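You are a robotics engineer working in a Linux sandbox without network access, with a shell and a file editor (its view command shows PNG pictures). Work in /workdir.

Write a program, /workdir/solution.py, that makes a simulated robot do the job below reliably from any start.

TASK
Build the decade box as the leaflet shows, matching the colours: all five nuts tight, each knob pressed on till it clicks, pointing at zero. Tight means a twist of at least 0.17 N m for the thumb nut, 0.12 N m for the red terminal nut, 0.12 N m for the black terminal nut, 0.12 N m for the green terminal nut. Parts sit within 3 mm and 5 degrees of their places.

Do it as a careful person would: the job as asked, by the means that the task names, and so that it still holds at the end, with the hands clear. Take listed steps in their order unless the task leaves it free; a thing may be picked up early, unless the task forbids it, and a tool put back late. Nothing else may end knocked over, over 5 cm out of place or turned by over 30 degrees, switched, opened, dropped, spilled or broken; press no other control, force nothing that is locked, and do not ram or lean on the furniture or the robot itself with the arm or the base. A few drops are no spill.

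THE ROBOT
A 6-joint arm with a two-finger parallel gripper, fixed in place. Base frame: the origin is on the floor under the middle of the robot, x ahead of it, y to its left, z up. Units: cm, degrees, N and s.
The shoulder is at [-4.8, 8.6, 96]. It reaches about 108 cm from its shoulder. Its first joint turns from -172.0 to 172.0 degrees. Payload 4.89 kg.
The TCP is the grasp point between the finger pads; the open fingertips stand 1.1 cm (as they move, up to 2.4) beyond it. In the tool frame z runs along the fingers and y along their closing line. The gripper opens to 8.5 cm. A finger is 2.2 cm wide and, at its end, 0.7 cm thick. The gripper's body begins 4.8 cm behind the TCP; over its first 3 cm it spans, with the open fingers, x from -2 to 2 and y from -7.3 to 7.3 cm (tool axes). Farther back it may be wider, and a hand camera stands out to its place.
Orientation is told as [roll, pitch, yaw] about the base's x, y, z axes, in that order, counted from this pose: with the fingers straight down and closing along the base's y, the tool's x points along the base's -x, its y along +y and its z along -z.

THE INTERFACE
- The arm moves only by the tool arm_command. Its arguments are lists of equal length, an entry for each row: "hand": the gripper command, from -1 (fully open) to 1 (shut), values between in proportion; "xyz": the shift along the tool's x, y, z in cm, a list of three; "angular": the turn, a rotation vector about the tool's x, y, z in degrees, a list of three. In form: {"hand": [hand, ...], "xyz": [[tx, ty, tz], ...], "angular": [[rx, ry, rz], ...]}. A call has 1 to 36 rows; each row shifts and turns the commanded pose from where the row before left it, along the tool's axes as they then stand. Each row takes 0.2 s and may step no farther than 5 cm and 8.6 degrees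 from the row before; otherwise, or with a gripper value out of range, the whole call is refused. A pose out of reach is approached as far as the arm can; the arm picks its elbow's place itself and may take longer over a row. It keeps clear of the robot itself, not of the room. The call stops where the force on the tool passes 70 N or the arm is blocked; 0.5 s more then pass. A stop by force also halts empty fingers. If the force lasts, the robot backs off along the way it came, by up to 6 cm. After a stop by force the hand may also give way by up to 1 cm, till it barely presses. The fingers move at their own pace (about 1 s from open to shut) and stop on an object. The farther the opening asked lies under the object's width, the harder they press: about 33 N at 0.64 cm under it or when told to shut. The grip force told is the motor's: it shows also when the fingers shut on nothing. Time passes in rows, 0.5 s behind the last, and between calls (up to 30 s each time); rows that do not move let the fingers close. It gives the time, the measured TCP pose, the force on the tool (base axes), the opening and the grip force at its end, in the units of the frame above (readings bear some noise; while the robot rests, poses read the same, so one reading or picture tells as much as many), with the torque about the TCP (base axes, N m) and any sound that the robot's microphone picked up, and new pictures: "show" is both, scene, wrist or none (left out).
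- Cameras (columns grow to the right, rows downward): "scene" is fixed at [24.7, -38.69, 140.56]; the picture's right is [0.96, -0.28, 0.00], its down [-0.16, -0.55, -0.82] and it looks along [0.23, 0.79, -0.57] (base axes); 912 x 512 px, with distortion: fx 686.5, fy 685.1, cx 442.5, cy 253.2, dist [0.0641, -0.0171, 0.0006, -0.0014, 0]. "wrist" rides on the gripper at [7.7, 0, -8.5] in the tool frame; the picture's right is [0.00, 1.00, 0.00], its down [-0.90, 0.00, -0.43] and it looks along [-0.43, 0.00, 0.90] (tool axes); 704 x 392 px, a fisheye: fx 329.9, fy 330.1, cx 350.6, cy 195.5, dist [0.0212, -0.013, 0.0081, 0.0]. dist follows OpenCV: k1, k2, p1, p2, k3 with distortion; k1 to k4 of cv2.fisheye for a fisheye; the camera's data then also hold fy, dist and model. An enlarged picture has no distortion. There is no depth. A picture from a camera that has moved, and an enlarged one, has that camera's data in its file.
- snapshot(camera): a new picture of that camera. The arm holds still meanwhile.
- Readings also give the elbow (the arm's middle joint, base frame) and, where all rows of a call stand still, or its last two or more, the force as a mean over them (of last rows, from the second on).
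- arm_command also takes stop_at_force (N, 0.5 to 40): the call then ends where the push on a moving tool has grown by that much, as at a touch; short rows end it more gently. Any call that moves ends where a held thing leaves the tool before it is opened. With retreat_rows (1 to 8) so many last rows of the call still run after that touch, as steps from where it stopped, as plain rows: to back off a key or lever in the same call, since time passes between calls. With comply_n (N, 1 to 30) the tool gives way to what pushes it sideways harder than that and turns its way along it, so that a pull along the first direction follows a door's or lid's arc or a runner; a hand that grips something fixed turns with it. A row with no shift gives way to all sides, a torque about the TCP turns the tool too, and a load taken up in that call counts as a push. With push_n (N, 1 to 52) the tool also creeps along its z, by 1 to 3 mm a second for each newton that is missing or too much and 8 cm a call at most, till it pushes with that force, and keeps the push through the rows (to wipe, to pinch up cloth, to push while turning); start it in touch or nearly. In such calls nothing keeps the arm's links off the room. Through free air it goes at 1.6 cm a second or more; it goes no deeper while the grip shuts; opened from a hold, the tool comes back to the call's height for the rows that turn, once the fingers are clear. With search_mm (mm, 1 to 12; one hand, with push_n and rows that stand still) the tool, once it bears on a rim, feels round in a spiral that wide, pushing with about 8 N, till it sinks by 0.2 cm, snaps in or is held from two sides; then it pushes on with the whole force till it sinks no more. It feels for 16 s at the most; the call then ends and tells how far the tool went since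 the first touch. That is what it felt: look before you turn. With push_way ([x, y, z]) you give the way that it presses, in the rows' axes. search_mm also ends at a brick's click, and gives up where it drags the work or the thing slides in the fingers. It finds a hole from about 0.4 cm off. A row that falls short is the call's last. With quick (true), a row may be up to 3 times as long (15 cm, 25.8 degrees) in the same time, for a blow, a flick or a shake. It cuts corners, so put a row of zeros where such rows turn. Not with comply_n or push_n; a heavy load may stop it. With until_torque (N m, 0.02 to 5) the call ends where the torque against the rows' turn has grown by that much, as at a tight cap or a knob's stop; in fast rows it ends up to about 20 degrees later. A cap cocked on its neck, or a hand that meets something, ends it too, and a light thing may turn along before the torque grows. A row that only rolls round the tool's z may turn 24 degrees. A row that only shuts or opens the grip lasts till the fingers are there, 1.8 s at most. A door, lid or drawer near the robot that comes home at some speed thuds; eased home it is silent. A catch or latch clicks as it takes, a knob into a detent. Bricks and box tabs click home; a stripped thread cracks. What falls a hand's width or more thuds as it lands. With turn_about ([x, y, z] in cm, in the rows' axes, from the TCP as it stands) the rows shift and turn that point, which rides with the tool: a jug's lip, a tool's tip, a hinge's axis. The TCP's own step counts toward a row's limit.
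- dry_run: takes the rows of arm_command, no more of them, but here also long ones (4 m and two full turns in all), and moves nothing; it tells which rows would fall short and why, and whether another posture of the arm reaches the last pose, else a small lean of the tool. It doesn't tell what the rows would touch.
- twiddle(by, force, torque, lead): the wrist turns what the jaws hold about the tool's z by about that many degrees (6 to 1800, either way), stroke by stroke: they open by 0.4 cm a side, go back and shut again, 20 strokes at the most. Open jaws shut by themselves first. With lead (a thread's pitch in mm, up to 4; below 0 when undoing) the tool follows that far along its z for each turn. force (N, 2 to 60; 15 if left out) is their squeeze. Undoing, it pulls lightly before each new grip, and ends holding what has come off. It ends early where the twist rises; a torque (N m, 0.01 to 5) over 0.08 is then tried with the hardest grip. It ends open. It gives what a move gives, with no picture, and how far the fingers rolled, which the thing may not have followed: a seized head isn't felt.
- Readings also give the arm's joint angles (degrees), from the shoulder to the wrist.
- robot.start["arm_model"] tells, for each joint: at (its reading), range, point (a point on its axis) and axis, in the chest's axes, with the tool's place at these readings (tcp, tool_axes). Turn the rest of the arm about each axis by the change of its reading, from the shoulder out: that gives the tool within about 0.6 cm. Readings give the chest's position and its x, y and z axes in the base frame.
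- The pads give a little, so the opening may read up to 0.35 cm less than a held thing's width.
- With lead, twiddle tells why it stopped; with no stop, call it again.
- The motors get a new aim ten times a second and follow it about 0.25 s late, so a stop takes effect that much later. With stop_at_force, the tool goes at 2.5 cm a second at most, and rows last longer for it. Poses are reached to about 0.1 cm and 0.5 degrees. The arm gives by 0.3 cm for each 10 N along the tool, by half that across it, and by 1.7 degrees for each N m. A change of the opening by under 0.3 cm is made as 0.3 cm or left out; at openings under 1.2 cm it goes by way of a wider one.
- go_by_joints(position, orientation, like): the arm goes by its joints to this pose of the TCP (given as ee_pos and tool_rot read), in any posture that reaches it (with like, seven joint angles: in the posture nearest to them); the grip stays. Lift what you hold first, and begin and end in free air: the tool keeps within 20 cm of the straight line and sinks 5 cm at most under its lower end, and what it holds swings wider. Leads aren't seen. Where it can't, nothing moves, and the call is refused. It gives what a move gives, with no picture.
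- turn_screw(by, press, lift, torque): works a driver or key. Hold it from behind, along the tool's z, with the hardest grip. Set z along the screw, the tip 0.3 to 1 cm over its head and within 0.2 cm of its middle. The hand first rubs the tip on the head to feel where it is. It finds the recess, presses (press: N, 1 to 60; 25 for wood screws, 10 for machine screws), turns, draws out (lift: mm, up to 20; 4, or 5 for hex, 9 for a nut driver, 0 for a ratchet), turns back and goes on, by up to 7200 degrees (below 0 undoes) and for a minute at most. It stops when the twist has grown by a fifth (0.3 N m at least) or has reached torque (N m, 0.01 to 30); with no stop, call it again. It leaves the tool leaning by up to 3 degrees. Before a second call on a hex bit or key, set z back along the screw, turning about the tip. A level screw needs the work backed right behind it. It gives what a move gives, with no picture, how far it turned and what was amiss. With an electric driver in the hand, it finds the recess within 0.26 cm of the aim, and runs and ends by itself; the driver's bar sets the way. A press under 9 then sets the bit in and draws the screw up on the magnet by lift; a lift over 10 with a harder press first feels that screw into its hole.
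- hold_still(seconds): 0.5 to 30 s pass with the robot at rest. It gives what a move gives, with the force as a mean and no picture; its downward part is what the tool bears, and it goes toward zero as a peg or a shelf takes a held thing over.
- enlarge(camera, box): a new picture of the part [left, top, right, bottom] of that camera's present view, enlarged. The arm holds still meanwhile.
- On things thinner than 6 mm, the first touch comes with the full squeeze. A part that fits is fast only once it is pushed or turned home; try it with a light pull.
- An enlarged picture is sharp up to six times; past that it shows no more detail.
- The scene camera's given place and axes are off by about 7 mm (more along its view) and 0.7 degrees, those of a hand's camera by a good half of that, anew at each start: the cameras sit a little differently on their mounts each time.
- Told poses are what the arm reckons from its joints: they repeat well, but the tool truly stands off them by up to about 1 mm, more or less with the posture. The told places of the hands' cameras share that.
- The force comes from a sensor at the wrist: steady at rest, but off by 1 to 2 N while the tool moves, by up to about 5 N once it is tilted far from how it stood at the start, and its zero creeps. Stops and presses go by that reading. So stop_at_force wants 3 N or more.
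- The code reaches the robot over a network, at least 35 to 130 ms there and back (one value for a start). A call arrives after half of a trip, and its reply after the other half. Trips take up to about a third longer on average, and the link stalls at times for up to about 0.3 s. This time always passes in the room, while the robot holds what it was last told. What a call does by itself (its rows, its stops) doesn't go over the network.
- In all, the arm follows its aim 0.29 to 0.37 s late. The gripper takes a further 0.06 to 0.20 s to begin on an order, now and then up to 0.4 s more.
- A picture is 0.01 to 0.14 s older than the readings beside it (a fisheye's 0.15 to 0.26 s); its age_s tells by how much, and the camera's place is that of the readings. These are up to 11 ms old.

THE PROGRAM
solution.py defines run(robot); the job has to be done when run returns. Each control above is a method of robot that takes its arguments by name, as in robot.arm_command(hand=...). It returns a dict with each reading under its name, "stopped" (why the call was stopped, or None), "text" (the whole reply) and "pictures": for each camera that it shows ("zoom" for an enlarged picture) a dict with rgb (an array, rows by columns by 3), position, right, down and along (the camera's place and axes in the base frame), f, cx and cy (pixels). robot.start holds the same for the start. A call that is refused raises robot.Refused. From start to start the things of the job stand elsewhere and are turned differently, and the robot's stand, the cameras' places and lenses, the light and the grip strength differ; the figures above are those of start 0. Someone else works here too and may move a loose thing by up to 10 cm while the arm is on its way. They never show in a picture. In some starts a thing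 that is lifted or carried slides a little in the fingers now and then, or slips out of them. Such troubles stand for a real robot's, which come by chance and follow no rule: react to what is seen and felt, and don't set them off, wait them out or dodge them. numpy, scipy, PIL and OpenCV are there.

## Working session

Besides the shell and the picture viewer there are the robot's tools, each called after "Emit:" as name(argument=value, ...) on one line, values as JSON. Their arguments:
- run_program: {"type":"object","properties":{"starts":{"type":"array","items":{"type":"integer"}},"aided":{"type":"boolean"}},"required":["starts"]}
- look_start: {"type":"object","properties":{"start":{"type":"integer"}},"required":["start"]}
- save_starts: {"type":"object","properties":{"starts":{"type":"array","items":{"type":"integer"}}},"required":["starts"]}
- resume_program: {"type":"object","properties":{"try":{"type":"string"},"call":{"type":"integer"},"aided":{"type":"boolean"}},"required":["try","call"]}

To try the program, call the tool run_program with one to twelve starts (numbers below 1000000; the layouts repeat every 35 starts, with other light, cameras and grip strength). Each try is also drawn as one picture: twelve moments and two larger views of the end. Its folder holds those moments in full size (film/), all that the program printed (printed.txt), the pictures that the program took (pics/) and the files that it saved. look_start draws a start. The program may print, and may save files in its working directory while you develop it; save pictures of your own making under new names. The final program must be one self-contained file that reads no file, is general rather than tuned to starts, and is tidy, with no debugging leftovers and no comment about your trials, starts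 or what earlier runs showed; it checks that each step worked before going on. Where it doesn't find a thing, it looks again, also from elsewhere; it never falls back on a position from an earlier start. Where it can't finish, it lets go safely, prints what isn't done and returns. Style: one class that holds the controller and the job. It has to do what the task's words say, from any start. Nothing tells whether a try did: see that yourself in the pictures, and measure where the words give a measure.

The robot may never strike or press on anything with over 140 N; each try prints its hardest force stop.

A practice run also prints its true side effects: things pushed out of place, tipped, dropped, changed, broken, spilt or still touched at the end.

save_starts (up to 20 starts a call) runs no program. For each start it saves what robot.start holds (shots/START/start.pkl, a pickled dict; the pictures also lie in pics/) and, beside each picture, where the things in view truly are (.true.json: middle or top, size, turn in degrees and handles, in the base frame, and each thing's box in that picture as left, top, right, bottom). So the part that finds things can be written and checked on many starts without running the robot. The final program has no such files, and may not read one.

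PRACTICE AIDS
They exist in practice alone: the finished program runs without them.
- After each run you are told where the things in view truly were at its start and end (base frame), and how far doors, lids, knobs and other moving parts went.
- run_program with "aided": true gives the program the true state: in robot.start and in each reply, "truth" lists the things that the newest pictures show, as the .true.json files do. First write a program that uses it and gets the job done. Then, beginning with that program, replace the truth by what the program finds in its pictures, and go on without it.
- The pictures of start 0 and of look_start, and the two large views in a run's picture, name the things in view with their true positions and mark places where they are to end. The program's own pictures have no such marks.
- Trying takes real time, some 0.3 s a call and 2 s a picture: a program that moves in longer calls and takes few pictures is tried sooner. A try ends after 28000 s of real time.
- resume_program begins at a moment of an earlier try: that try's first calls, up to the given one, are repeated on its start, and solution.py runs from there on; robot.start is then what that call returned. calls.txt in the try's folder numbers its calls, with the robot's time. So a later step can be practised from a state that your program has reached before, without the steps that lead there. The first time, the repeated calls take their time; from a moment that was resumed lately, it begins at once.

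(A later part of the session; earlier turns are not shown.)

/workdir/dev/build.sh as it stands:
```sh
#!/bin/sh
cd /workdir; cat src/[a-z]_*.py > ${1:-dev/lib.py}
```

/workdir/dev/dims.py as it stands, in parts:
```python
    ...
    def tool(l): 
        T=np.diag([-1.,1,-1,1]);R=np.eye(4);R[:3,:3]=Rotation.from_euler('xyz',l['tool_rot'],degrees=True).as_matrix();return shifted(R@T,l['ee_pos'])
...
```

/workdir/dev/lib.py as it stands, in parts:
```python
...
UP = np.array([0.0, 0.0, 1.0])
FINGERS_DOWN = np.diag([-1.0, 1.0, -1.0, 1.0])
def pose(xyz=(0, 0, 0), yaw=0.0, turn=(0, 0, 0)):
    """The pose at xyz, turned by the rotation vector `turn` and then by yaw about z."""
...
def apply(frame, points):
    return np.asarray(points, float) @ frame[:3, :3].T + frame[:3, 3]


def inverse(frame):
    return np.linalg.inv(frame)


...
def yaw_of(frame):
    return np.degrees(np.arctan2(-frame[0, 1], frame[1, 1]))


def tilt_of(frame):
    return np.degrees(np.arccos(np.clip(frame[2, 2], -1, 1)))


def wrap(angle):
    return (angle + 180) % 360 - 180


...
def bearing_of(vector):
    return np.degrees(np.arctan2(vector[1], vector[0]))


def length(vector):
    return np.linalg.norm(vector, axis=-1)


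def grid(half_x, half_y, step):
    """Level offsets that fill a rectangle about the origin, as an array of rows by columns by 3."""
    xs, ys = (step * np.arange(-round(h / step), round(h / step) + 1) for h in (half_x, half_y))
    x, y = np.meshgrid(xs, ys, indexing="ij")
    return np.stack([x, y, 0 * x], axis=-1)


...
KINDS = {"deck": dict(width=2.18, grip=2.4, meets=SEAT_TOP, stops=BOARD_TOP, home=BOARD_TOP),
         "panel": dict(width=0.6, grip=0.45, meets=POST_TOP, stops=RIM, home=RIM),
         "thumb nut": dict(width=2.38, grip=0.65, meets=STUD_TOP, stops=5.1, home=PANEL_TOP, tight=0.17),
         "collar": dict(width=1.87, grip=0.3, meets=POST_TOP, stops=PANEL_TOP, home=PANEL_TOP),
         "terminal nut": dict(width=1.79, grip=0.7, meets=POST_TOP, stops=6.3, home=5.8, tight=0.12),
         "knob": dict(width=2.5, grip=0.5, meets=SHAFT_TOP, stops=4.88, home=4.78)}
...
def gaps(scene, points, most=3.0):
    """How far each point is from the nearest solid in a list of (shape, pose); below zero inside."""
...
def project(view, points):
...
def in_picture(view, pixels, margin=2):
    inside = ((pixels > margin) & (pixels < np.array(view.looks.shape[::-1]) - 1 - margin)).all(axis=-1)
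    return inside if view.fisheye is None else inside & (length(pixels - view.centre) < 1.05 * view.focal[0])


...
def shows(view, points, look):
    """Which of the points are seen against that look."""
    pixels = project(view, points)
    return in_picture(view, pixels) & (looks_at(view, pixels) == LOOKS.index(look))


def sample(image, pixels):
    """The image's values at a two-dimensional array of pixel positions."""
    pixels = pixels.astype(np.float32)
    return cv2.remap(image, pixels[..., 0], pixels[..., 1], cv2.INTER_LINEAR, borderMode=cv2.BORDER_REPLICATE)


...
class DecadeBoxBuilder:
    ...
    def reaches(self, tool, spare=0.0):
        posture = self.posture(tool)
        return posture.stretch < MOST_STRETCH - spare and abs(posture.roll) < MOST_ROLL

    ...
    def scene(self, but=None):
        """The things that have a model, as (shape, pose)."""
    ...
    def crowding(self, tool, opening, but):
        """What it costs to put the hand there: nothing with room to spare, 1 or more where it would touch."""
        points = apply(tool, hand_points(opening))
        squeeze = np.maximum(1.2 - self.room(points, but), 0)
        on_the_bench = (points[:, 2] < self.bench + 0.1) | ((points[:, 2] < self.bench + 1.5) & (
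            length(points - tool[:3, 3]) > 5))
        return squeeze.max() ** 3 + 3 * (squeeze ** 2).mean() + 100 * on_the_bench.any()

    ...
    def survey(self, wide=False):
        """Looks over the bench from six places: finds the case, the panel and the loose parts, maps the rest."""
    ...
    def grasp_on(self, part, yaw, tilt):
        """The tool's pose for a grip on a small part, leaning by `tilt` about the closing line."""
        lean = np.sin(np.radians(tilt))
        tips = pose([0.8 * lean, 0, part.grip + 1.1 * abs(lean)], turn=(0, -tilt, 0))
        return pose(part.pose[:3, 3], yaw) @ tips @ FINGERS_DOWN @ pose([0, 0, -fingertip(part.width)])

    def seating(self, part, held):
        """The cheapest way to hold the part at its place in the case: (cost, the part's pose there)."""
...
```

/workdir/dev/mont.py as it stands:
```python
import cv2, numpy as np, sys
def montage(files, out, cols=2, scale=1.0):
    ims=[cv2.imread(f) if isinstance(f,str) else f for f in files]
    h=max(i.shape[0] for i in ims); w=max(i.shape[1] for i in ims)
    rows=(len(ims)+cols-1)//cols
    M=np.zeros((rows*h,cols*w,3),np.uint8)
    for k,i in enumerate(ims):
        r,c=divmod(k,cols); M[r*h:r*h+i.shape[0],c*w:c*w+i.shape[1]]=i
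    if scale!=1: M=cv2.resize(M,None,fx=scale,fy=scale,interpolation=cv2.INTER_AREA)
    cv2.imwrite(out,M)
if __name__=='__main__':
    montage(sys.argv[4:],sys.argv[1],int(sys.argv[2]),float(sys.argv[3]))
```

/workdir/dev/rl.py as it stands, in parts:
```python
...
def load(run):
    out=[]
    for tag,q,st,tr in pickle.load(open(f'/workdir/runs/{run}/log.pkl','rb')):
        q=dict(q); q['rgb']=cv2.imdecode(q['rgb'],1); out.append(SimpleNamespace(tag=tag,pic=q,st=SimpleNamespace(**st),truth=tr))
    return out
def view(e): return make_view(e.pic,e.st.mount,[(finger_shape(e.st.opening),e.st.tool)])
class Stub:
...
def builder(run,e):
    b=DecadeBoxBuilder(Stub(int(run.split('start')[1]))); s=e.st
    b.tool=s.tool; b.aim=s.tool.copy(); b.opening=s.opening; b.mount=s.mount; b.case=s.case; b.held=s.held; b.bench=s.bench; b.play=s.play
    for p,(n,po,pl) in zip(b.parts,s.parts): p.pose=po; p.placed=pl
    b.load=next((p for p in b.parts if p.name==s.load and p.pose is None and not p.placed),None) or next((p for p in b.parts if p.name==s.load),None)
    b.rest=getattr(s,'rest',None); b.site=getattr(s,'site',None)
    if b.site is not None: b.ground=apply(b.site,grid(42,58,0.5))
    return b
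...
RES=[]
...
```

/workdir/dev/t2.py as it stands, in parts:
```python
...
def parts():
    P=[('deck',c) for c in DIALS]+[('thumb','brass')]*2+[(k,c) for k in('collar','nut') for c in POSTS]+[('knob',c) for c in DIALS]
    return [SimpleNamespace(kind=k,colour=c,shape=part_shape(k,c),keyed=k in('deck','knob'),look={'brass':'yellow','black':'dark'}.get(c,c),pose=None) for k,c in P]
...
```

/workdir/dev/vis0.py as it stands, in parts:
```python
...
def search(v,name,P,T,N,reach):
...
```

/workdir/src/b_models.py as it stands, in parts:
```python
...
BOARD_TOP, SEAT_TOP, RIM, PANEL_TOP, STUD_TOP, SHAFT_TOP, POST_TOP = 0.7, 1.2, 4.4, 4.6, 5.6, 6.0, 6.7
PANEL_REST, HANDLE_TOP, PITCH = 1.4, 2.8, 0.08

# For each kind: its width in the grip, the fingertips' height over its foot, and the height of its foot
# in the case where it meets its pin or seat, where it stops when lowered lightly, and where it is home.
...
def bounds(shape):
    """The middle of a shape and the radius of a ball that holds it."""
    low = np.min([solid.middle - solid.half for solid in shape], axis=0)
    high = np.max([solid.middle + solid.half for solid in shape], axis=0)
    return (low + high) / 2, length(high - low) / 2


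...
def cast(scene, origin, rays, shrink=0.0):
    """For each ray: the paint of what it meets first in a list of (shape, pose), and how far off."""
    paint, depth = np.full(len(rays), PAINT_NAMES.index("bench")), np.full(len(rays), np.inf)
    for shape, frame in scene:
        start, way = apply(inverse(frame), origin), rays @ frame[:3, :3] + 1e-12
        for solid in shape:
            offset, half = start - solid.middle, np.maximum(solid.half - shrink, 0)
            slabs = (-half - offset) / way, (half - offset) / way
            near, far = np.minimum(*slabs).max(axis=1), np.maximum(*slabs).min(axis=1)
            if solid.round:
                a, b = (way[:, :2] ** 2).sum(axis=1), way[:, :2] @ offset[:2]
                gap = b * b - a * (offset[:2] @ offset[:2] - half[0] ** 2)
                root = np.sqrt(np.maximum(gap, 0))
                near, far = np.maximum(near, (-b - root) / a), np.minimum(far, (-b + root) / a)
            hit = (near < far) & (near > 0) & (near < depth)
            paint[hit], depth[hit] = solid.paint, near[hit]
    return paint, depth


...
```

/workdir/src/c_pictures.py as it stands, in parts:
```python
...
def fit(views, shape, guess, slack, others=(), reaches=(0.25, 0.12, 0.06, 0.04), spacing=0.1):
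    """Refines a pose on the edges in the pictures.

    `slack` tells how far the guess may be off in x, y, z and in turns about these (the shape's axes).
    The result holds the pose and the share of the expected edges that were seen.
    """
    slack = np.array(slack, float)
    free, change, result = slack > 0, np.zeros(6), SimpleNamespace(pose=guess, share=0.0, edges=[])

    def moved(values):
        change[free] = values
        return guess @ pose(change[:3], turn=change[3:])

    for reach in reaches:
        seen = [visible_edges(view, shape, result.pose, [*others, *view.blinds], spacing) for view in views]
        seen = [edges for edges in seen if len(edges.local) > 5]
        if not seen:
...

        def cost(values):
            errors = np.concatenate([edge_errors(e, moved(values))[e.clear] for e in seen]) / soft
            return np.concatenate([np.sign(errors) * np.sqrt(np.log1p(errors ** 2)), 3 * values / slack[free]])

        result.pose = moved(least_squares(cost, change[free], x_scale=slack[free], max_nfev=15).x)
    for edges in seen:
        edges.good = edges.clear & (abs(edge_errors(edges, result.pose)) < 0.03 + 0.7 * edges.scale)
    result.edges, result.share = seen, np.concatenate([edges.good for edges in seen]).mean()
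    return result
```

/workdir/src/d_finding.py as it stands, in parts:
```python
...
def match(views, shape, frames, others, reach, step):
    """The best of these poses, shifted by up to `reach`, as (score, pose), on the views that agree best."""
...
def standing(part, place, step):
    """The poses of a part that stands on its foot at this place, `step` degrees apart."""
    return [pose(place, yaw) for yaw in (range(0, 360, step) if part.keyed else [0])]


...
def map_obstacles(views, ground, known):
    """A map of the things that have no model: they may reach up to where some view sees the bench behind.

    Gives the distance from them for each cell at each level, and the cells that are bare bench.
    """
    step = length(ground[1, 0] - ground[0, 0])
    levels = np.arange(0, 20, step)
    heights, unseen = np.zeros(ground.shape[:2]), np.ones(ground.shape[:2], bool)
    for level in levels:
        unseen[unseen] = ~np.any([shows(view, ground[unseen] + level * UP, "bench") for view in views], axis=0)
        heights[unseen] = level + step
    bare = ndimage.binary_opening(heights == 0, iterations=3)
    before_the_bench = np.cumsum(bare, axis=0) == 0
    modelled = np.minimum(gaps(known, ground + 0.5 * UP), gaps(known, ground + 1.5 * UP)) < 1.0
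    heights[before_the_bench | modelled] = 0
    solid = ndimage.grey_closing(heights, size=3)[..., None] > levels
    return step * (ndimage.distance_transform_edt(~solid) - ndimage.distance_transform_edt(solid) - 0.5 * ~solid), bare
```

View /workdir/view/a.png

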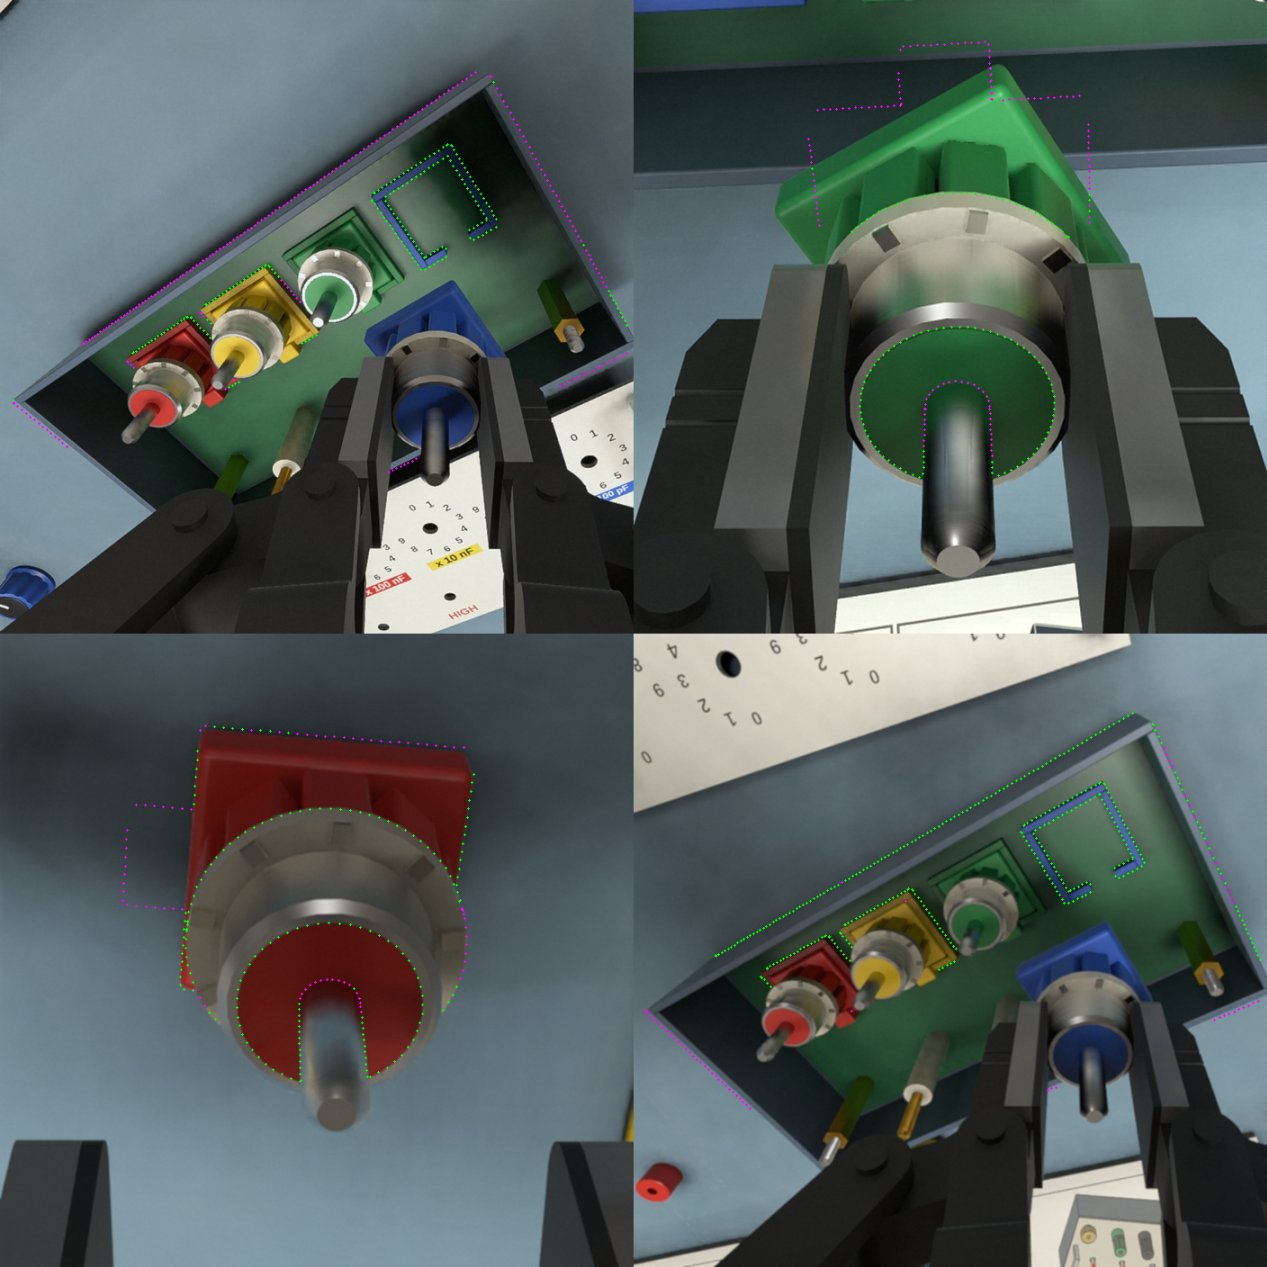

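```bash
cd /workdir && cat >> dev/rl.py <<'EOF'
def resurvey(run,L,first):
    """a builder after the survey whose first picture is L[first]"""
    e0=next(e for e in L if e.tag=='survey'); b=builder(run,L[first])
    if b.site is None:
        P=e0.st.parts[4][1]; outward=yaw_of(P)+90; outward+=180*(abs(wrap(outward-bearing_of(P[:3,3]-b.shoulder)))>90)
        b.site=pose([*P[:2,3],b.bench],outward)@pose([12,0,0]); b.ground=apply(b.site,grid(42,58,0.5))
    n=0
    while first+n<len(L) and L[first+n].tag=='survey': n+=1
    it=iter(L[first:first+n]); b.look_from=lambda *a: view(next(it)); b.survey(wide=n==8); return b
def mapimage(b,scale=3):
    h=((b.distances<0).sum(axis=2)*0.5); im=cv2.applyColorMap(np.clip(h*16,0,255).astype(np.uint8),cv2.COLORMAP_JET); im[h==0]=(90,90,90); im[b.bare]=(200,200,200)
    im[gaps(b.scene(),b.ground+0.4*UP)<0]=(255,255,255) ; return cv2.resize(im[::-1,::-1],None,fx=scale,fy=scale,interpolation=cv2.INTER_NEAREST)
EOF
cat > dev/_a.py <<'EOF'
from rl import *
run='017_start6'; L=load(run); print([(i,e.tag) for i,e in enumerate(L) if e.tag=='survey'])
ims=[]
for first in (5,24):
    b=resurvey(run,L,first); p=b.parts[2]; ims.append(mapimage(b))
    b.parts[0].placed=b.parts[1].placed=True
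    for yaw in range(0,360,30):
        t=b.grasp_on(p,yaw,0); print(yaw,b.reaches(t,.5),'%.2f'%b.crowding(t,p.width+1.2,p),'%.2f'%b.seating(p,inverse(t)@p.pose)[0],tilt_of(t@FINGERS_DOWN))
montage(ims,'view/a.png',2,1)
EOF
python3 dev/_a.py
```

```text
[(5, 'survey'), (6, 'survey'), (7, 'survey'), (8, 'survey'), (9, 'survey'), (10, 'survey'), (24, 'survey'), (25, 'survey'), (26, 'survey'), (27, 'survey'), (28, 'survey'), (29, 'survey'), (33, 'survey'), (34, 'survey'), (35, 'survey'), (36, 'survey'), (37, 'survey'), (38, 'survey'), (39, 'survey'), (40, 'survey'), (42, 'survey'), (43, 'survey'), (44, 'survey'), (45, 'survey'), (46, 'survey'), (47, 'survey'), (51, 'survey'), (52, 'survey'), (53, 'survey'), (54, 'survey'), (55, 'survey'), (56, 'survey'), (57, 'survey'), (58, 'survey')]
0 True 11.10 0.52 0.0
30 True 10.23 0.23 0.0
60 True 21.33 0.22 0.0
90 True 20.73 inf 0.0
120 True 23.23 0.83 0.0
150 True 154.84 0.78 0.0
180 True 232.08 0.46 0.0
210 False 172.63 0.14 0.0
240 True 21.61 0.13 0.0
270 True 20.73 0.09 0.0
300 True 23.18 0.83 0.0
330 True 9.05 0.81 0.0
0 True 9.38 0.52 0.0
30 True 7.33 0.23 0.0
60 True 12.82 0.22 0.0
90 True 13.56 inf 0.0
120 True 18.28 0.83 0.0
150 True 120.90 0.79 0.0
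180 True 195.82 0.45 0.0
210 False 138.03 0.14 0.0
240 True 18.01 0.13 0.0
270 True 13.56 0.09 0.0
300 True 18.21 0.83 0.0
330 True 4.28 0.82 0.0
```

View /workdir/view/a.png

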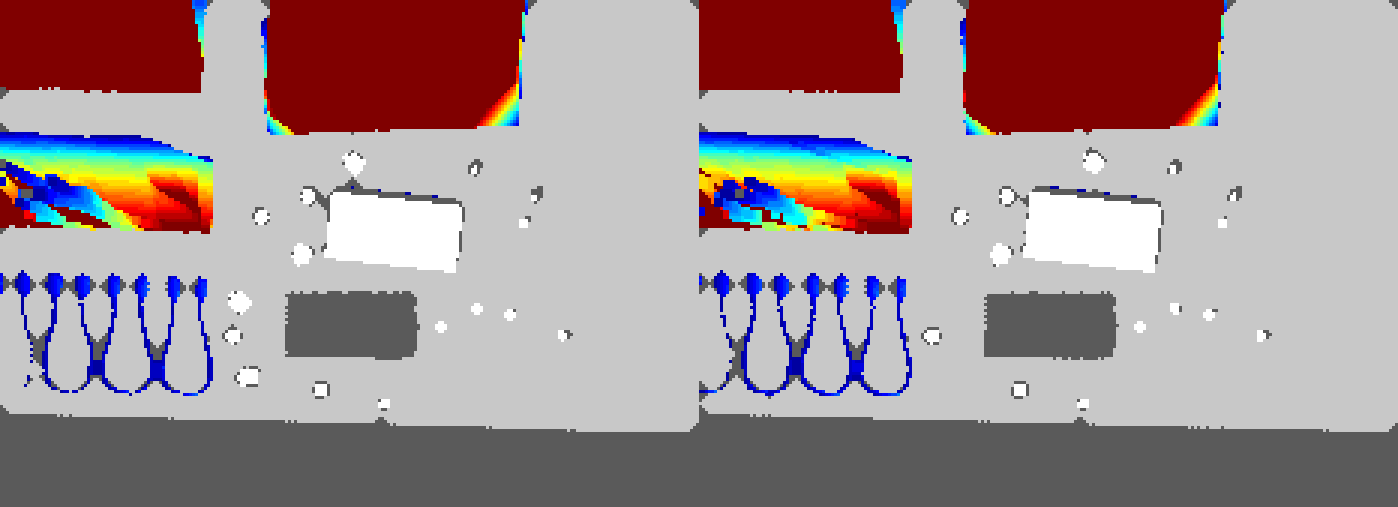

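```bash
cd /workdir && ls shots/0 shots/0/pics; python3 dev/mont.py view/a.png 3 0.55 $(for k in 3 4 5 7 10 12 15 16 19; do ls shots/$k/pics/*scene.png; done)
```

```text
shots/0:
pics
start.pkl

shots/0/pics:
000_scene.json
000_scene.png
000_scene.true.json
000_wrist.json
000_wrist.png
000_wrist.true.json
```

View /workdir/view/a.png

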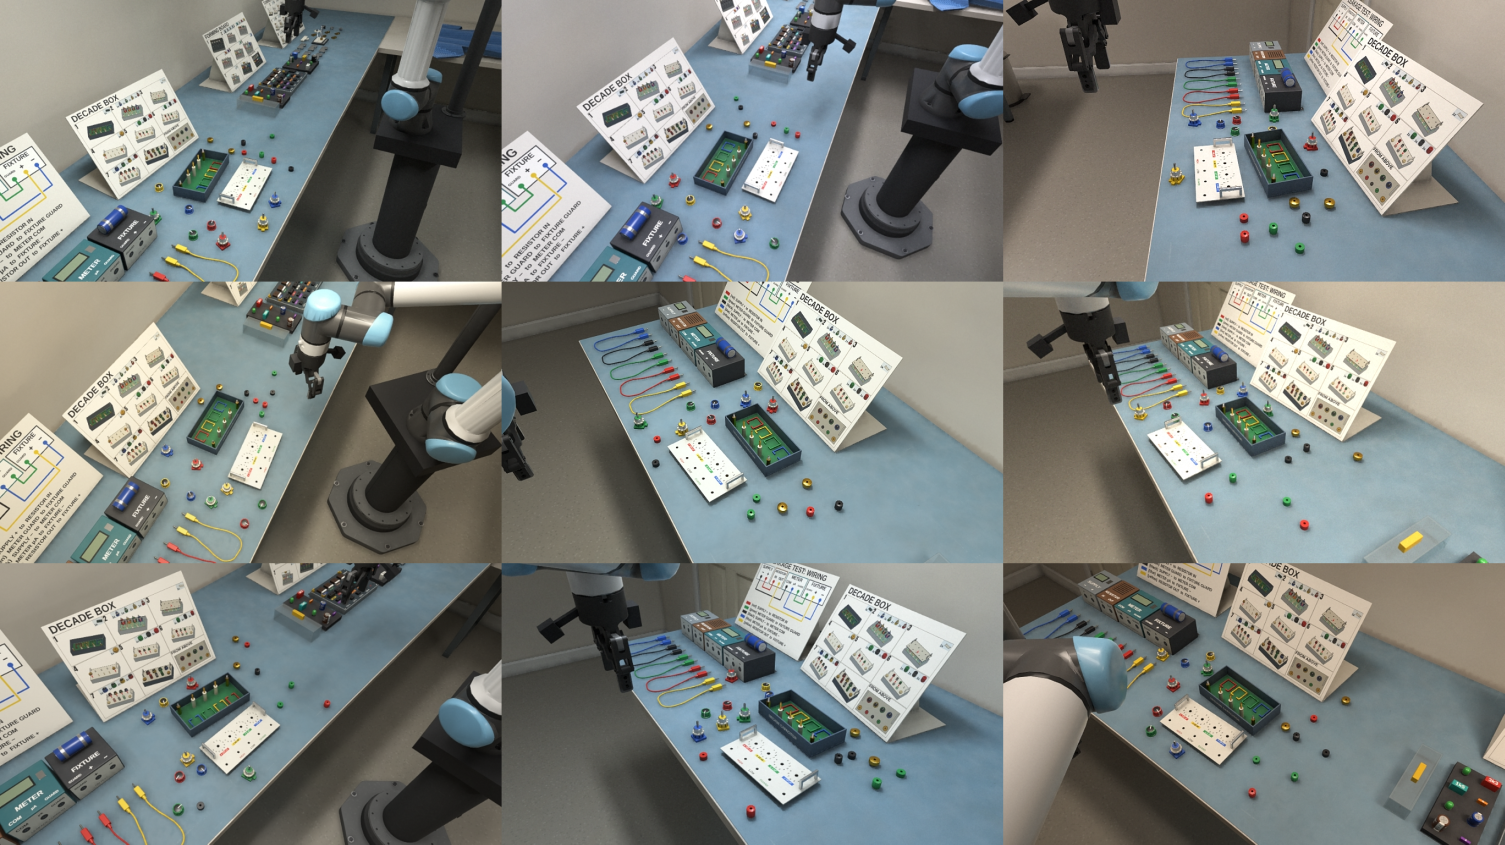

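```bash
cd /workdir && cat > dev/_a.py <<'EOF'
from rl import *
from scipy.optimize import minimize
ims=[]
for run in ('017_start6','017_start0','017_start1','017_start2'):
    L=load(run); b=resurvey(run,L,5); V=[view(e) for e in L[5:11]]
    h=((b.distances<0).sum(axis=2)*0.5); lab,n=ndimage.label(h>0)
    for k in range(1,n+1):
        m=lab==k
        if m.sum()<300: continue
        light=np.mean([shows(v,b.ground[m],'light').mean()/max(in_picture(v,project(v,b.ground[m])).mean(),.05) for v in V if in_picture(v,project(v,b.ground[m])).mean()>.3] or [0])
        cols=np.where(m.any(axis=0))[0]; cols=cols[len(cols)//4:-len(cols)//4]; front=b.ground[m[:,cols].argmax(axis=0),cols]
        c=front.mean(axis=0); d=np.linalg.svd(front-c)[2][0]; yaw=bearing_of(d)-90
        if abs(wrap(yaw-yaw_of(b.site)))>90: yaw+=180
        print(run,'component',m.sum(),'light %.2f'%light,c,'yaw',wrap(yaw))
        if light<.4: continue
        def ncc(p):
            P=apply(pose(c,yaw+p[2])@pose([p[1],0,0],turn=(0,-p[0],0))@pose([7,0,0]),grid(6,8,.12)); S=[]
            for v in V:
                px=project(v,P)
                if in_picture(v,px).mean()>.95: s=sample(v.logs,px).mean(axis=2); s=s-cv2.GaussianBlur(s,(0,0),8); S.append((s/np.linalg.norm(s)).ravel())
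            if len(S)<2: return 0
            C=np.array(S)@np.array(S).T; return -(C.sum()-len(S))/(len(S)**2-len(S))
        g=min(([a,x,0] for a in range(20,80,2) for x in (-1,-.5,0,.5,1)),key=ncc); r=minimize(ncc,g,method='Nelder-Mead',options=dict(initial_simplex=np.array(g)+np.r_[np.zeros((1,3)),np.diag([2,.3,2])])); print('   slope',r.x,r.fun)
EOF
python3 dev/_a.py
```

```text
017_start6 component 2127 light 0.03 [64.718 92.002 74.072] yaw -0.6745903990133115
017_start6 component 3736 light 0.50 [82.422 44.435 74.072] yaw 3.388226002469821
   slope [64.146 -0.229 -0.396] -0.20070235431194305
017_start6 component 2072 light 0.51 [87.626 93.082 74.072] yaw -0.8618087683215379
   slope [48.037 -2.215 -1.187] -0.33585748076438904
017_start0 component 589 light 0.01 [38.345 83.682 74.061] yaw -0.21321304096636595
017_start0 component 1638 light 0.03 [64.386 83.919 74.061] yaw 1.0043422373767612
017_start0 component 3867 light 0.51 [81.796 39.39  74.061] yaw 1.7998449367908051
   slope [60.093 -0.907  2.343] -0.4740241467952728
017_start0 component 1829 light 0.52 [87.593 84.49  74.061] yaw -0.927322743753848
   slope [51.327 -0.756  2.767] -0.15479318797588348
017_start1 component 1515 light 0.02 [74.604 77.479 74.022] yaw -0.5944138304408852
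017_start1 component 758 light 0.00 [ 71.242 -23.374  74.022] yaw -80.84005561373394
017_start1 component 1360 light 0.47 [97.675 75.4   74.022] yaw -0.31200523904195165
   slope [52.352 -0.803 12.615] -0.28193578124046326
017_start1 component 3427 light 0.41 [91.388 43.693 74.022] yaw -8.374844891761654
   slope [60.581 -0.372 -0.566] -0.31962600350379944
017_start2 component 393 light 0.00 [43.426 76.543 73.95 ] yaw 6.823665956304865
017_start2 component 1797 light 0.03 [70.087 79.231 73.95 ] yaw -1.6427415124921936
017_start2 component 3944 light 0.50 [85.052 25.051 73.95 ] yaw -0.672301077298215
   slope [62.085 -0.702 -1.776] -0.5028988718986511
017_start2 component 1742 light 0.55 [92.804 79.964 73.95 ] yaw 1.2740845362786786
   slope [50.245 -2.143 -1.368] -0.32374969124794006
```

```bash
cd /workdir && cat > dev/_a.py <<'EOF'
from rl import *
import json
for k in range(20):
    b=DecadeBoxBuilder(Stub(k)); T=json.load(open(f'shots/{k}/pics/000_scene.true.json')); T=T if isinstance(T,list) else T['things']
    out=[]
    for t in T:
        kind=next((x for x in KINDS if x.split()[-1] in t['name'] and x!='panel'),None)
        if not kind: continue
        p=next(q for q in b.parts if q.kind==kind); p.pose=pose([*t['centre'][:2],74]); r=length((p.pose[:3,3]-b.shoulder)[:2])
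        if r<92: continue
        need=next((ti for ti in range(0,-90,-5) if any(b.reaches(b.grasp_on(p,y,ti),.3) for y in range(0,360,5))),None)
        out.append('%s r%.0f %s'%(t['name'].replace('switch ','').replace('pointer ',''),r,need))
    print(k,b.shoulder,out)
EOF
python3 dev/_a.py
```

```text
0 [ 6.    0.   96.01] ['yellow knob r100 -25']
1 [ 5.99  0.02 95.99] ['green deck r92 -5', 'yellow knob r96 -10']
2 [ 6.    0.   96.01] ['yellow knob r93 -5']
3 [ 5.99  0.01 96.01] ['green deck r101 -25', 'yellow knob r97 -15']
4 [ 6.    0.02 96.  ] ['red deck r100 -25', 'green deck r106 -45', 'red knob r93 -5', 'yellow knob r97 -15']
5 [ 5.99  0.   96.  ] ['red deck r94 -5', 'green deck r100 -20', 'red knob r92 -5', 'yellow knob r93 -5']
6 [ 6.    0.   95.99] []
7 [ 6.02 -0.01 96.01] []
8 [ 6.01 -0.02 96.02] []
9 [ 6.   -0.02 96.  ] []
10 [ 5.99  0.01 96.  ] ['red deck r98 -20', 'blue deck r97 -15', 'yellow knob r106 -45']
11 [ 6.01 -0.01 96.02] ['yellow knob r93 -5']
12 [ 6.01  0.01 96.01] ['blue deck r93 -5', 'yellow knob r93 -5']
13 [ 6.    0.01 96.  ] []
14 [ 6.01  0.02 96.  ] []
15 [ 6.    0.   95.99] ['blue deck r94 -5']
16 [ 6.   -0.02 96.  ] ['red deck r102 -30', 'yellow knob r99 -20']
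17 [ 6.    0.01 96.01] ['green deck r94 -5', 'yellow knob r99 -20']
18 [ 6.02  0.   95.99] ['green deck r99 -20', 'yellow knob r92 -5']
19 [ 6.01  0.   96.01] ['yellow deck r101 -25', 'green deck r93 -5', 'yellow knob r100 -20']
```

```bash
cd /workdir && python3 - <<'EOF'
import re
def sub(path,a,b,n=1):
    s=open(path).read(); assert s.count(a)>=1,(path,a); open(path,'w').write(s.replace(a,b) if n==0 else s.replace(a,b,n))
c='src/c_pictures.py'
sub(c,'''    The result holds the pose and the share of the expected edges that were seen.
''','''    The result holds the pose, the share of the expected edges that were seen, and as its
    support the number of edge points that were seen less the number that were missed.
''')
sub(c,'''    free, change, result = slack > 0, np.zeros(6), SimpleNamespace(pose=guess, share=0.0, edges=[])
''','''    free, change = slack > 0, np.zeros(6)
    result = SimpleNamespace(pose=guess, share=0.0, support=-np.inf, edges=[])
''')
sub(c,'''    result.edges, result.share = seen, np.concatenate([edges.good for edges in seen]).mean()
    return result
''','''    good = np.concatenate([edges.good for edges in seen])
    result.edges, result.share, result.support = seen, good.mean(), 2 * good.sum() - len(good)
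    return result


def best_turn(view, part, guess, others):
    """The pose, turned about the part's axis to where its key or pointer is seen."""
    fits = [fit([view], part.shape, guess @ pose(yaw=yaw), (0.3, 0.3, 0, 0, 0, 15), others, (0.3, 0.12, 0.06))
            for yaw in range(0, 360, 15) if part.keyed]
    return max(fits, key=lambda result: result.support).pose if fits else guess
''')
d='src/d_finding.py'
sub(d,'''    heights[before_the_bench | modelled] = 0
''','''    heights[before_the_bench | modelled] = 0
    white = np.max([shows(view, ground, "light") for view in views], axis=0) & (heights > 0)
    leaflet = ndimage.uniform_filter(white - 0.35 * (heights > 0), round(8 / step)) > 0
    slope = 1 + np.tan(np.radians(LEAFLET_SLOPE)) * step * np.cumsum(leaflet & (heights > 0), axis=0)
    heights[leaflet] = np.minimum(heights, slope)[leaflet]
''')
sub('src/b_models.py','''PANEL_REST, HANDLE_TOP, PITCH = 1.4, 2.8, 0.08
''','''PANEL_REST, HANDLE_TOP, PITCH = 1.4, 2.8, 0.08
LEAFLET_SLOPE = 65          # the leaflets lean back and rise no more steeply than this
''')
EOF
dev/build.sh
cat > dev/_a.py <<'EOF'
from rl import *
def true(e,name):
    return next((t for t in e.truth or [] if all(n in t['name'] for n in name.split())),None)
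for run in ('017_start6','017_start0','017_start1','017_start2'):
    L=load(run)
    for i,e in enumerate(L):
        if e.tag not in('measure_loose','measure_load'): continue
        b=builder(run,e); p=next(p for p in b.parts if not p.placed); v=view(e); t=true(e,p.name); t0=time.time()
        if p is b.panel or not t: continue
        if e.tag=='measure_loose':
            o=b.scene(p); g=match([v],p.shape,standing(p,p.pose[:3,3],30),o,.8,.1)[1]; RES.clear(); g=best_turn(v,p,g,o); S=sorted([(r.support,round(yaw_of(r.pose))) for r in RES],reverse=True); S=[S[0],next(s for s in S if abs(wrap(s[1]-S[0][1]))>10)]
            r=fit([v],p.shape,g,(1,1,0,0,0,8),o,(.2,.1,.05,.04)); print(run,i,'loose',p.name,'err %.1f share %.2f'%(wrap(yaw_of(r.pose)-t['yaw']),r.share),[int(s[0]) for s in S],'%.1fs'%(time.time()-t0))
        else:
            g=b.tool@b.held; o=b.scene(p); r0=fit([v],p.shape,g,(.3,.3,0,0,0,8),(),(.15,.08,.04),.07); r=fit([v],p.shape,g,(.3,.3,0,0,0,8),o,(.15,.08,.04),.07)
            print('         held',p.name,'prior %.1f plain %.1f %.2f backed %.1f %.2f'%(wrap(yaw_of(g)-t['yaw']),wrap(yaw_of(r0.pose)-t['yaw']),r0.share,wrap(yaw_of(r.pose)-t['yaw']),r.share),(inverse(g)@r.pose)[:2,3],(inverse(r0.pose)@r.pose)[:2,3])
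EOF
python3 dev/_a.py
```

```text
017_start6 11 loose red deck err -0.6 share 0.86 [155, 112] 3.8s
         held red deck prior -0.2 plain -0.4 0.83 backed -0.4 0.83 [ 0.049 -0.102] [-0.  0.]
017_start6 16 loose yellow deck err -0.3 share 0.90 [205, 168] 3.8s
         held yellow deck prior -1.1 plain -0.5 0.75 backed -0.6 0.71 [ 0.034 -0.063] [ 0.001 -0.001]
017_start6 21 loose green deck err -2.7 share 0.75 [119, 106] 4.0s
017_start6 22 loose green deck err -1.2 share 0.77 [119, 105] 4.0s
017_start6 23 loose green deck err -2.9 share 0.76 [134, 108] 4.0s
017_start6 30 loose green deck err 0.6 share 0.78 [130, 128] 4.0s
017_start6 31 loose green deck err 0.1 share 0.82 [157, 155] 3.9s
017_start6 32 loose green deck err -1.5 share 0.81 [149, 145] 3.9s
017_start6 41 loose green deck err -32.0 share 0.00 [-231, -231] 3.5s
017_start6 48 loose green deck err -0.6 share 0.85 [163, 145] 3.7s
         held green deck prior 151.5 plain 146.9 0.51 backed 149.7 0.54 [ 0.043 -0.005] [-0.    -0.001]
017_start6 59 loose green deck err -0.5 share 0.87 [187, 158] 3.6s
         held green deck prior -0.1 plain 0.8 0.72 backed 0.6 0.78 [ 0.063 -0.083] [-0.001 -0.002]
017_start6 64 loose blue deck err -0.2 share 0.89 [189, 159] 3.8s
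         held blue deck prior -0.7 plain -0.3 0.83 backed -0.1 0.80 [-0.017 -0.056] [-0.    -0.003]
017_start0 11 loose red deck err 0.6 share 0.87 [186, 157] 3.8s
017_start0 12 loose red deck err 0.7 share 0.90 [199, 175] 3.8s
         held red deck prior 0.5 plain 0.7 0.68 backed 0.6 0.68 [-0.036 -0.016] [-0.  0.]
017_start0 17 loose yellow deck err 1.0 share 0.91 [181, 142] 3.9s
         held yellow deck prior 0.3 plain 0.7 0.72 backed 0.8 0.72 [-0.045 -0.046] [ 0. -0.]
017_start0 22 loose green deck err 0.5 share 0.90 [209, 169] 3.8s
017_start0 23 loose green deck err -0.5 share 0.88 [160, 123] 3.7s
         held green deck prior 0.5 plain 1.2 0.67 backed 1.3 0.76 [ 0.023 -0.047] [-0.    -0.003]
017_start0 28 loose blue deck err -0.2 share 0.89 [195, 172] 3.8s
017_start0 36 loose blue deck err 0.2 share 0.88 [189, 157] 3.9s
         held blue deck prior 0.2 plain 1.3 0.74 backed 1.5 0.70 [-0.023 -0.037] [-0.001 -0.001]
017_start1 11 loose red deck err -0.1 share 0.96 [229, 188] 4.0s
017_start1 12 loose red deck err -0.0 share 0.96 [242, 211] 4.0s
         held red deck prior -0.2 plain 0.2 0.72 backed 0.1 0.73 [-0.047  0.006] [0. 0.]
017_start1 17 loose yellow deck err -0.3 share 0.88 [190, 147] 3.9s
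017_start1 18 loose yellow deck err 0.2 share 0.91 [202, 161] 4.0s
         held yellow deck prior 0.4 plain 0.4 0.82 backed 0.5 0.82 [-0.062  0.008] [-0. -0.]
017_start1 23 loose green deck err 0.3 share 0.79 [137, 129] 4.1s
017_start1 24 loose green deck err -0.5 share 0.87 [155, 120] 4.1s
         held green deck prior -0.3 plain 0.3 0.67 backed -0.1 0.78 [-0.046  0.042] [ 0.002 -0.003]
017_start1 29 loose blue deck err 0.1 share 0.88 [192, 162] 4.0s
         held blue deck prior -0.4 plain 0.2 0.77 backed 0.2 0.77 [-0.074 -0.015] [0.001 0.   ]
017_start2 11 loose red deck err -0.2 share 0.77 [129, 108] 3.9s
017_start2 12 loose red deck err -0.4 share 0.76 [135, 129] 3.9s
017_start2 13 loose red deck err -0.6 share 0.83 [122, 121] 4.1s
017_start2 20 loose red deck err -0.3 share 0.73 [110, 88] 4.0s
         held red deck prior 0.3 plain 0.2 0.69 backed -0.0 0.67 [-0.012  0.082] [-0.001  0.   ]
017_start2 25 loose yellow deck err -0.8 share 0.91 [207, 166] 4.0s
         held yellow deck prior -0.4 plain 0.5 0.66 backed 0.6 0.64 [-0.055  0.035] [ 0.    -0.001]
017_start2 30 loose green deck err -0.7 share 0.85 [167, 129] 3.9s
         held green deck prior 0.4 plain -1.0 0.64 backed -0.1 0.68 [-0.022 -0.003] [0.001 0.   ]
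017_start2 35 loose blue deck err -0.6 share 0.82 [169, 150] 3.8s
017_start2 36 loose blue deck err -91.3 share 0.83 [156, 153] 3.9s
017_start2 37 loose blue deck err 179.0 share 0.82 [174, 171] 3.9s
         held blue deck prior -1.2 plain -1.9 0.64 backed -1.3 0.67 [0.053 0.178] [-0.003 -0.001]
```

```bash
cd /workdir && python3 - <<'EOF'
def sub(path,a,b,n=1):
    s=open(path).read(); assert s.count(a)>=1,(path,a); open(path,'w').write(s.replace(a,b) if n==0 else s.replace(a,b,n))
m='src/b_models.py'
sub(m,'''        start, way = apply(inverse(frame), origin), rays @ frame[:3, :3] + 1e-12
        for solid in shape:
''','''        start, way = apply(inverse(frame), origin), rays @ frame[:3, :3] + 1e-12
        middle, radius = bounds(shape)
        for solid in shape if (length(np.cross(middle - start, way)) < radius).any() else []:
''')
EOF
dev/build.sh
cat > dev/_a.py <<'EOF'
from rl import *
import re
opts={'steady':(.3,.3,0,0,0,8),'z':(.3,.3,.3,0,0,8),'six':(.3,.3,.3,3,3,8)}; R={k:[] for k in ['prior',*opts]}
for run in ('017_start6','017_start0','017_start1','017_start2'):
    L=load(run); txt=open(f'runs/{run}/printed.txt').read()
    for i,e in enumerate(L):
        if e.tag!='measure_load' or 'deck' not in e.st.load or L[i+1].tag!='measure_case': continue
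        foot=np.array(re.search(r'fit measure_load %d .*?foot \[(.*?)\]'%i,txt,re.S).group(1).split(),float)-[0,0,.7]
        b=builder(run,e); p=b.load; v=view(e); g=b.tool@b.held; o=b.scene(p); used=L[i+1].st.held
        line=[]
        for k in R:
            f=g if k=='prior' else fit([v],p.shape,g,opts[k],o,(.15,.08,.04),.07).pose
            d=inverse(b.tool@used)@f; err=foot+d[:3,3]; err=(inverse(b.tool)@f)[:3,:3]@err; R[k].append(err); line.append('%s %s'%(k,err.round(2)))
        print(run[4:],p.name[:4],*line)
for k,v in R.items(): print(k,np.mean(v,0),np.std(v,0))
EOF
time python3 dev/_a.py
```

```text
start6 red  prior [-0.13 -0.   -0.02] steady [-0.01 -0.   -0.02] z [-0.08 -0.01  0.06] six [-0.06 -0.02  0.  ]
start6 yell prior [-0.04  0.02  0.03] steady [0.03 0.02 0.03] z [-0.05  0.01  0.14] six [-0.04  0.01  0.09]
start6 gree prior [ 0.02  0.06 -0.  ] steady [ 0.13  0.04 -0.  ] z [0.09 0.03 0.05] six [0.06 0.02 0.05]
start6 blue prior [-0.01  0.02 -0.01] steady [ 0.04 -0.   -0.01] z [-0.02  0.    0.08] six [-0.01  0.    0.02]
start0 red  prior [ 0.13 -0.06 -0.  ] steady [ 0.14 -0.03 -0.  ] z [ 0.05 -0.03  0.12] six [ 0.05 -0.03  0.07]
start0 yell prior [ 0.08 -0.03 -0.  ] steady [ 0.14 -0.02  0.  ] z [ 0.05 -0.01  0.11] six [ 0.06 -0.01  0.05]
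start0 gree prior [ 0.05  0.06 -0.01] steady [ 0.1   0.07 -0.01] z [0.07 0.06 0.04] six [0.03 0.04 0.03]
start0 blue prior [ 0.06 -0.02  0.01] steady [ 0.11 -0.03  0.01] z [ 0.03 -0.03  0.1 ] six [ 0.05 -0.03  0.02]
start1 red  prior [ 0.12 -0.04  0.01] steady [0.11 0.01 0.01] z [0.04 0.01 0.11] six [ 0.04 -0.    0.07]
start1 yell prior [-0.04 -0.03  0.01] steady [-0.01  0.03  0.01] z [-0.07  0.02  0.08] six [-0.05  0.02  0.02]
start1 gree prior [ 0.09 -0.06  0.01] steady [0.08 0.   0.01] z [0.07 0.   0.03] six [ 0.1  -0.02 -0.  ]
start1 blue prior [-0.06 -0.08  0.  ] steady [-0.01 -0.02  0.  ] z [-0.07 -0.03  0.08] six [-0.06 -0.03  0.01]
start2 red  prior [ 0.09 -0.01 -0.02] steady [ 0.17 -0.02 -0.02] z [-0.01 -0.01  0.18] six [ 0.01 -0.02  0.11]
start2 yell prior [ 0.06 -0.05  0.01] steady [0.06 0.01 0.01] z [-0.08  0.03  0.18] six [-0.06  0.03  0.11]
start2 gree prior [ 0.08  0.01 -0.1 ] steady [ 0.09  0.02 -0.1 ] z [-0.02  0.04  0.03] six [-0.03  0.05  0.  ]
start2 blue prior [-0.07  0.07 -0.01] steady [ 0.11  0.03 -0.01] z [-0.05  0.05  0.18] six [-0.03  0.05  0.11]
prior [ 0.027 -0.01  -0.006] [0.073 0.045 0.027]
steady [ 0.08   0.007 -0.006] [0.056 0.026 0.027]
z [-0.003  0.009  0.098] [0.056 0.027 0.049]
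six [0.003 0.004 0.047] [0.051 0.028 0.04 ]
real	0m9.127s
user	0m8.987s
sys	0m0.272s
```

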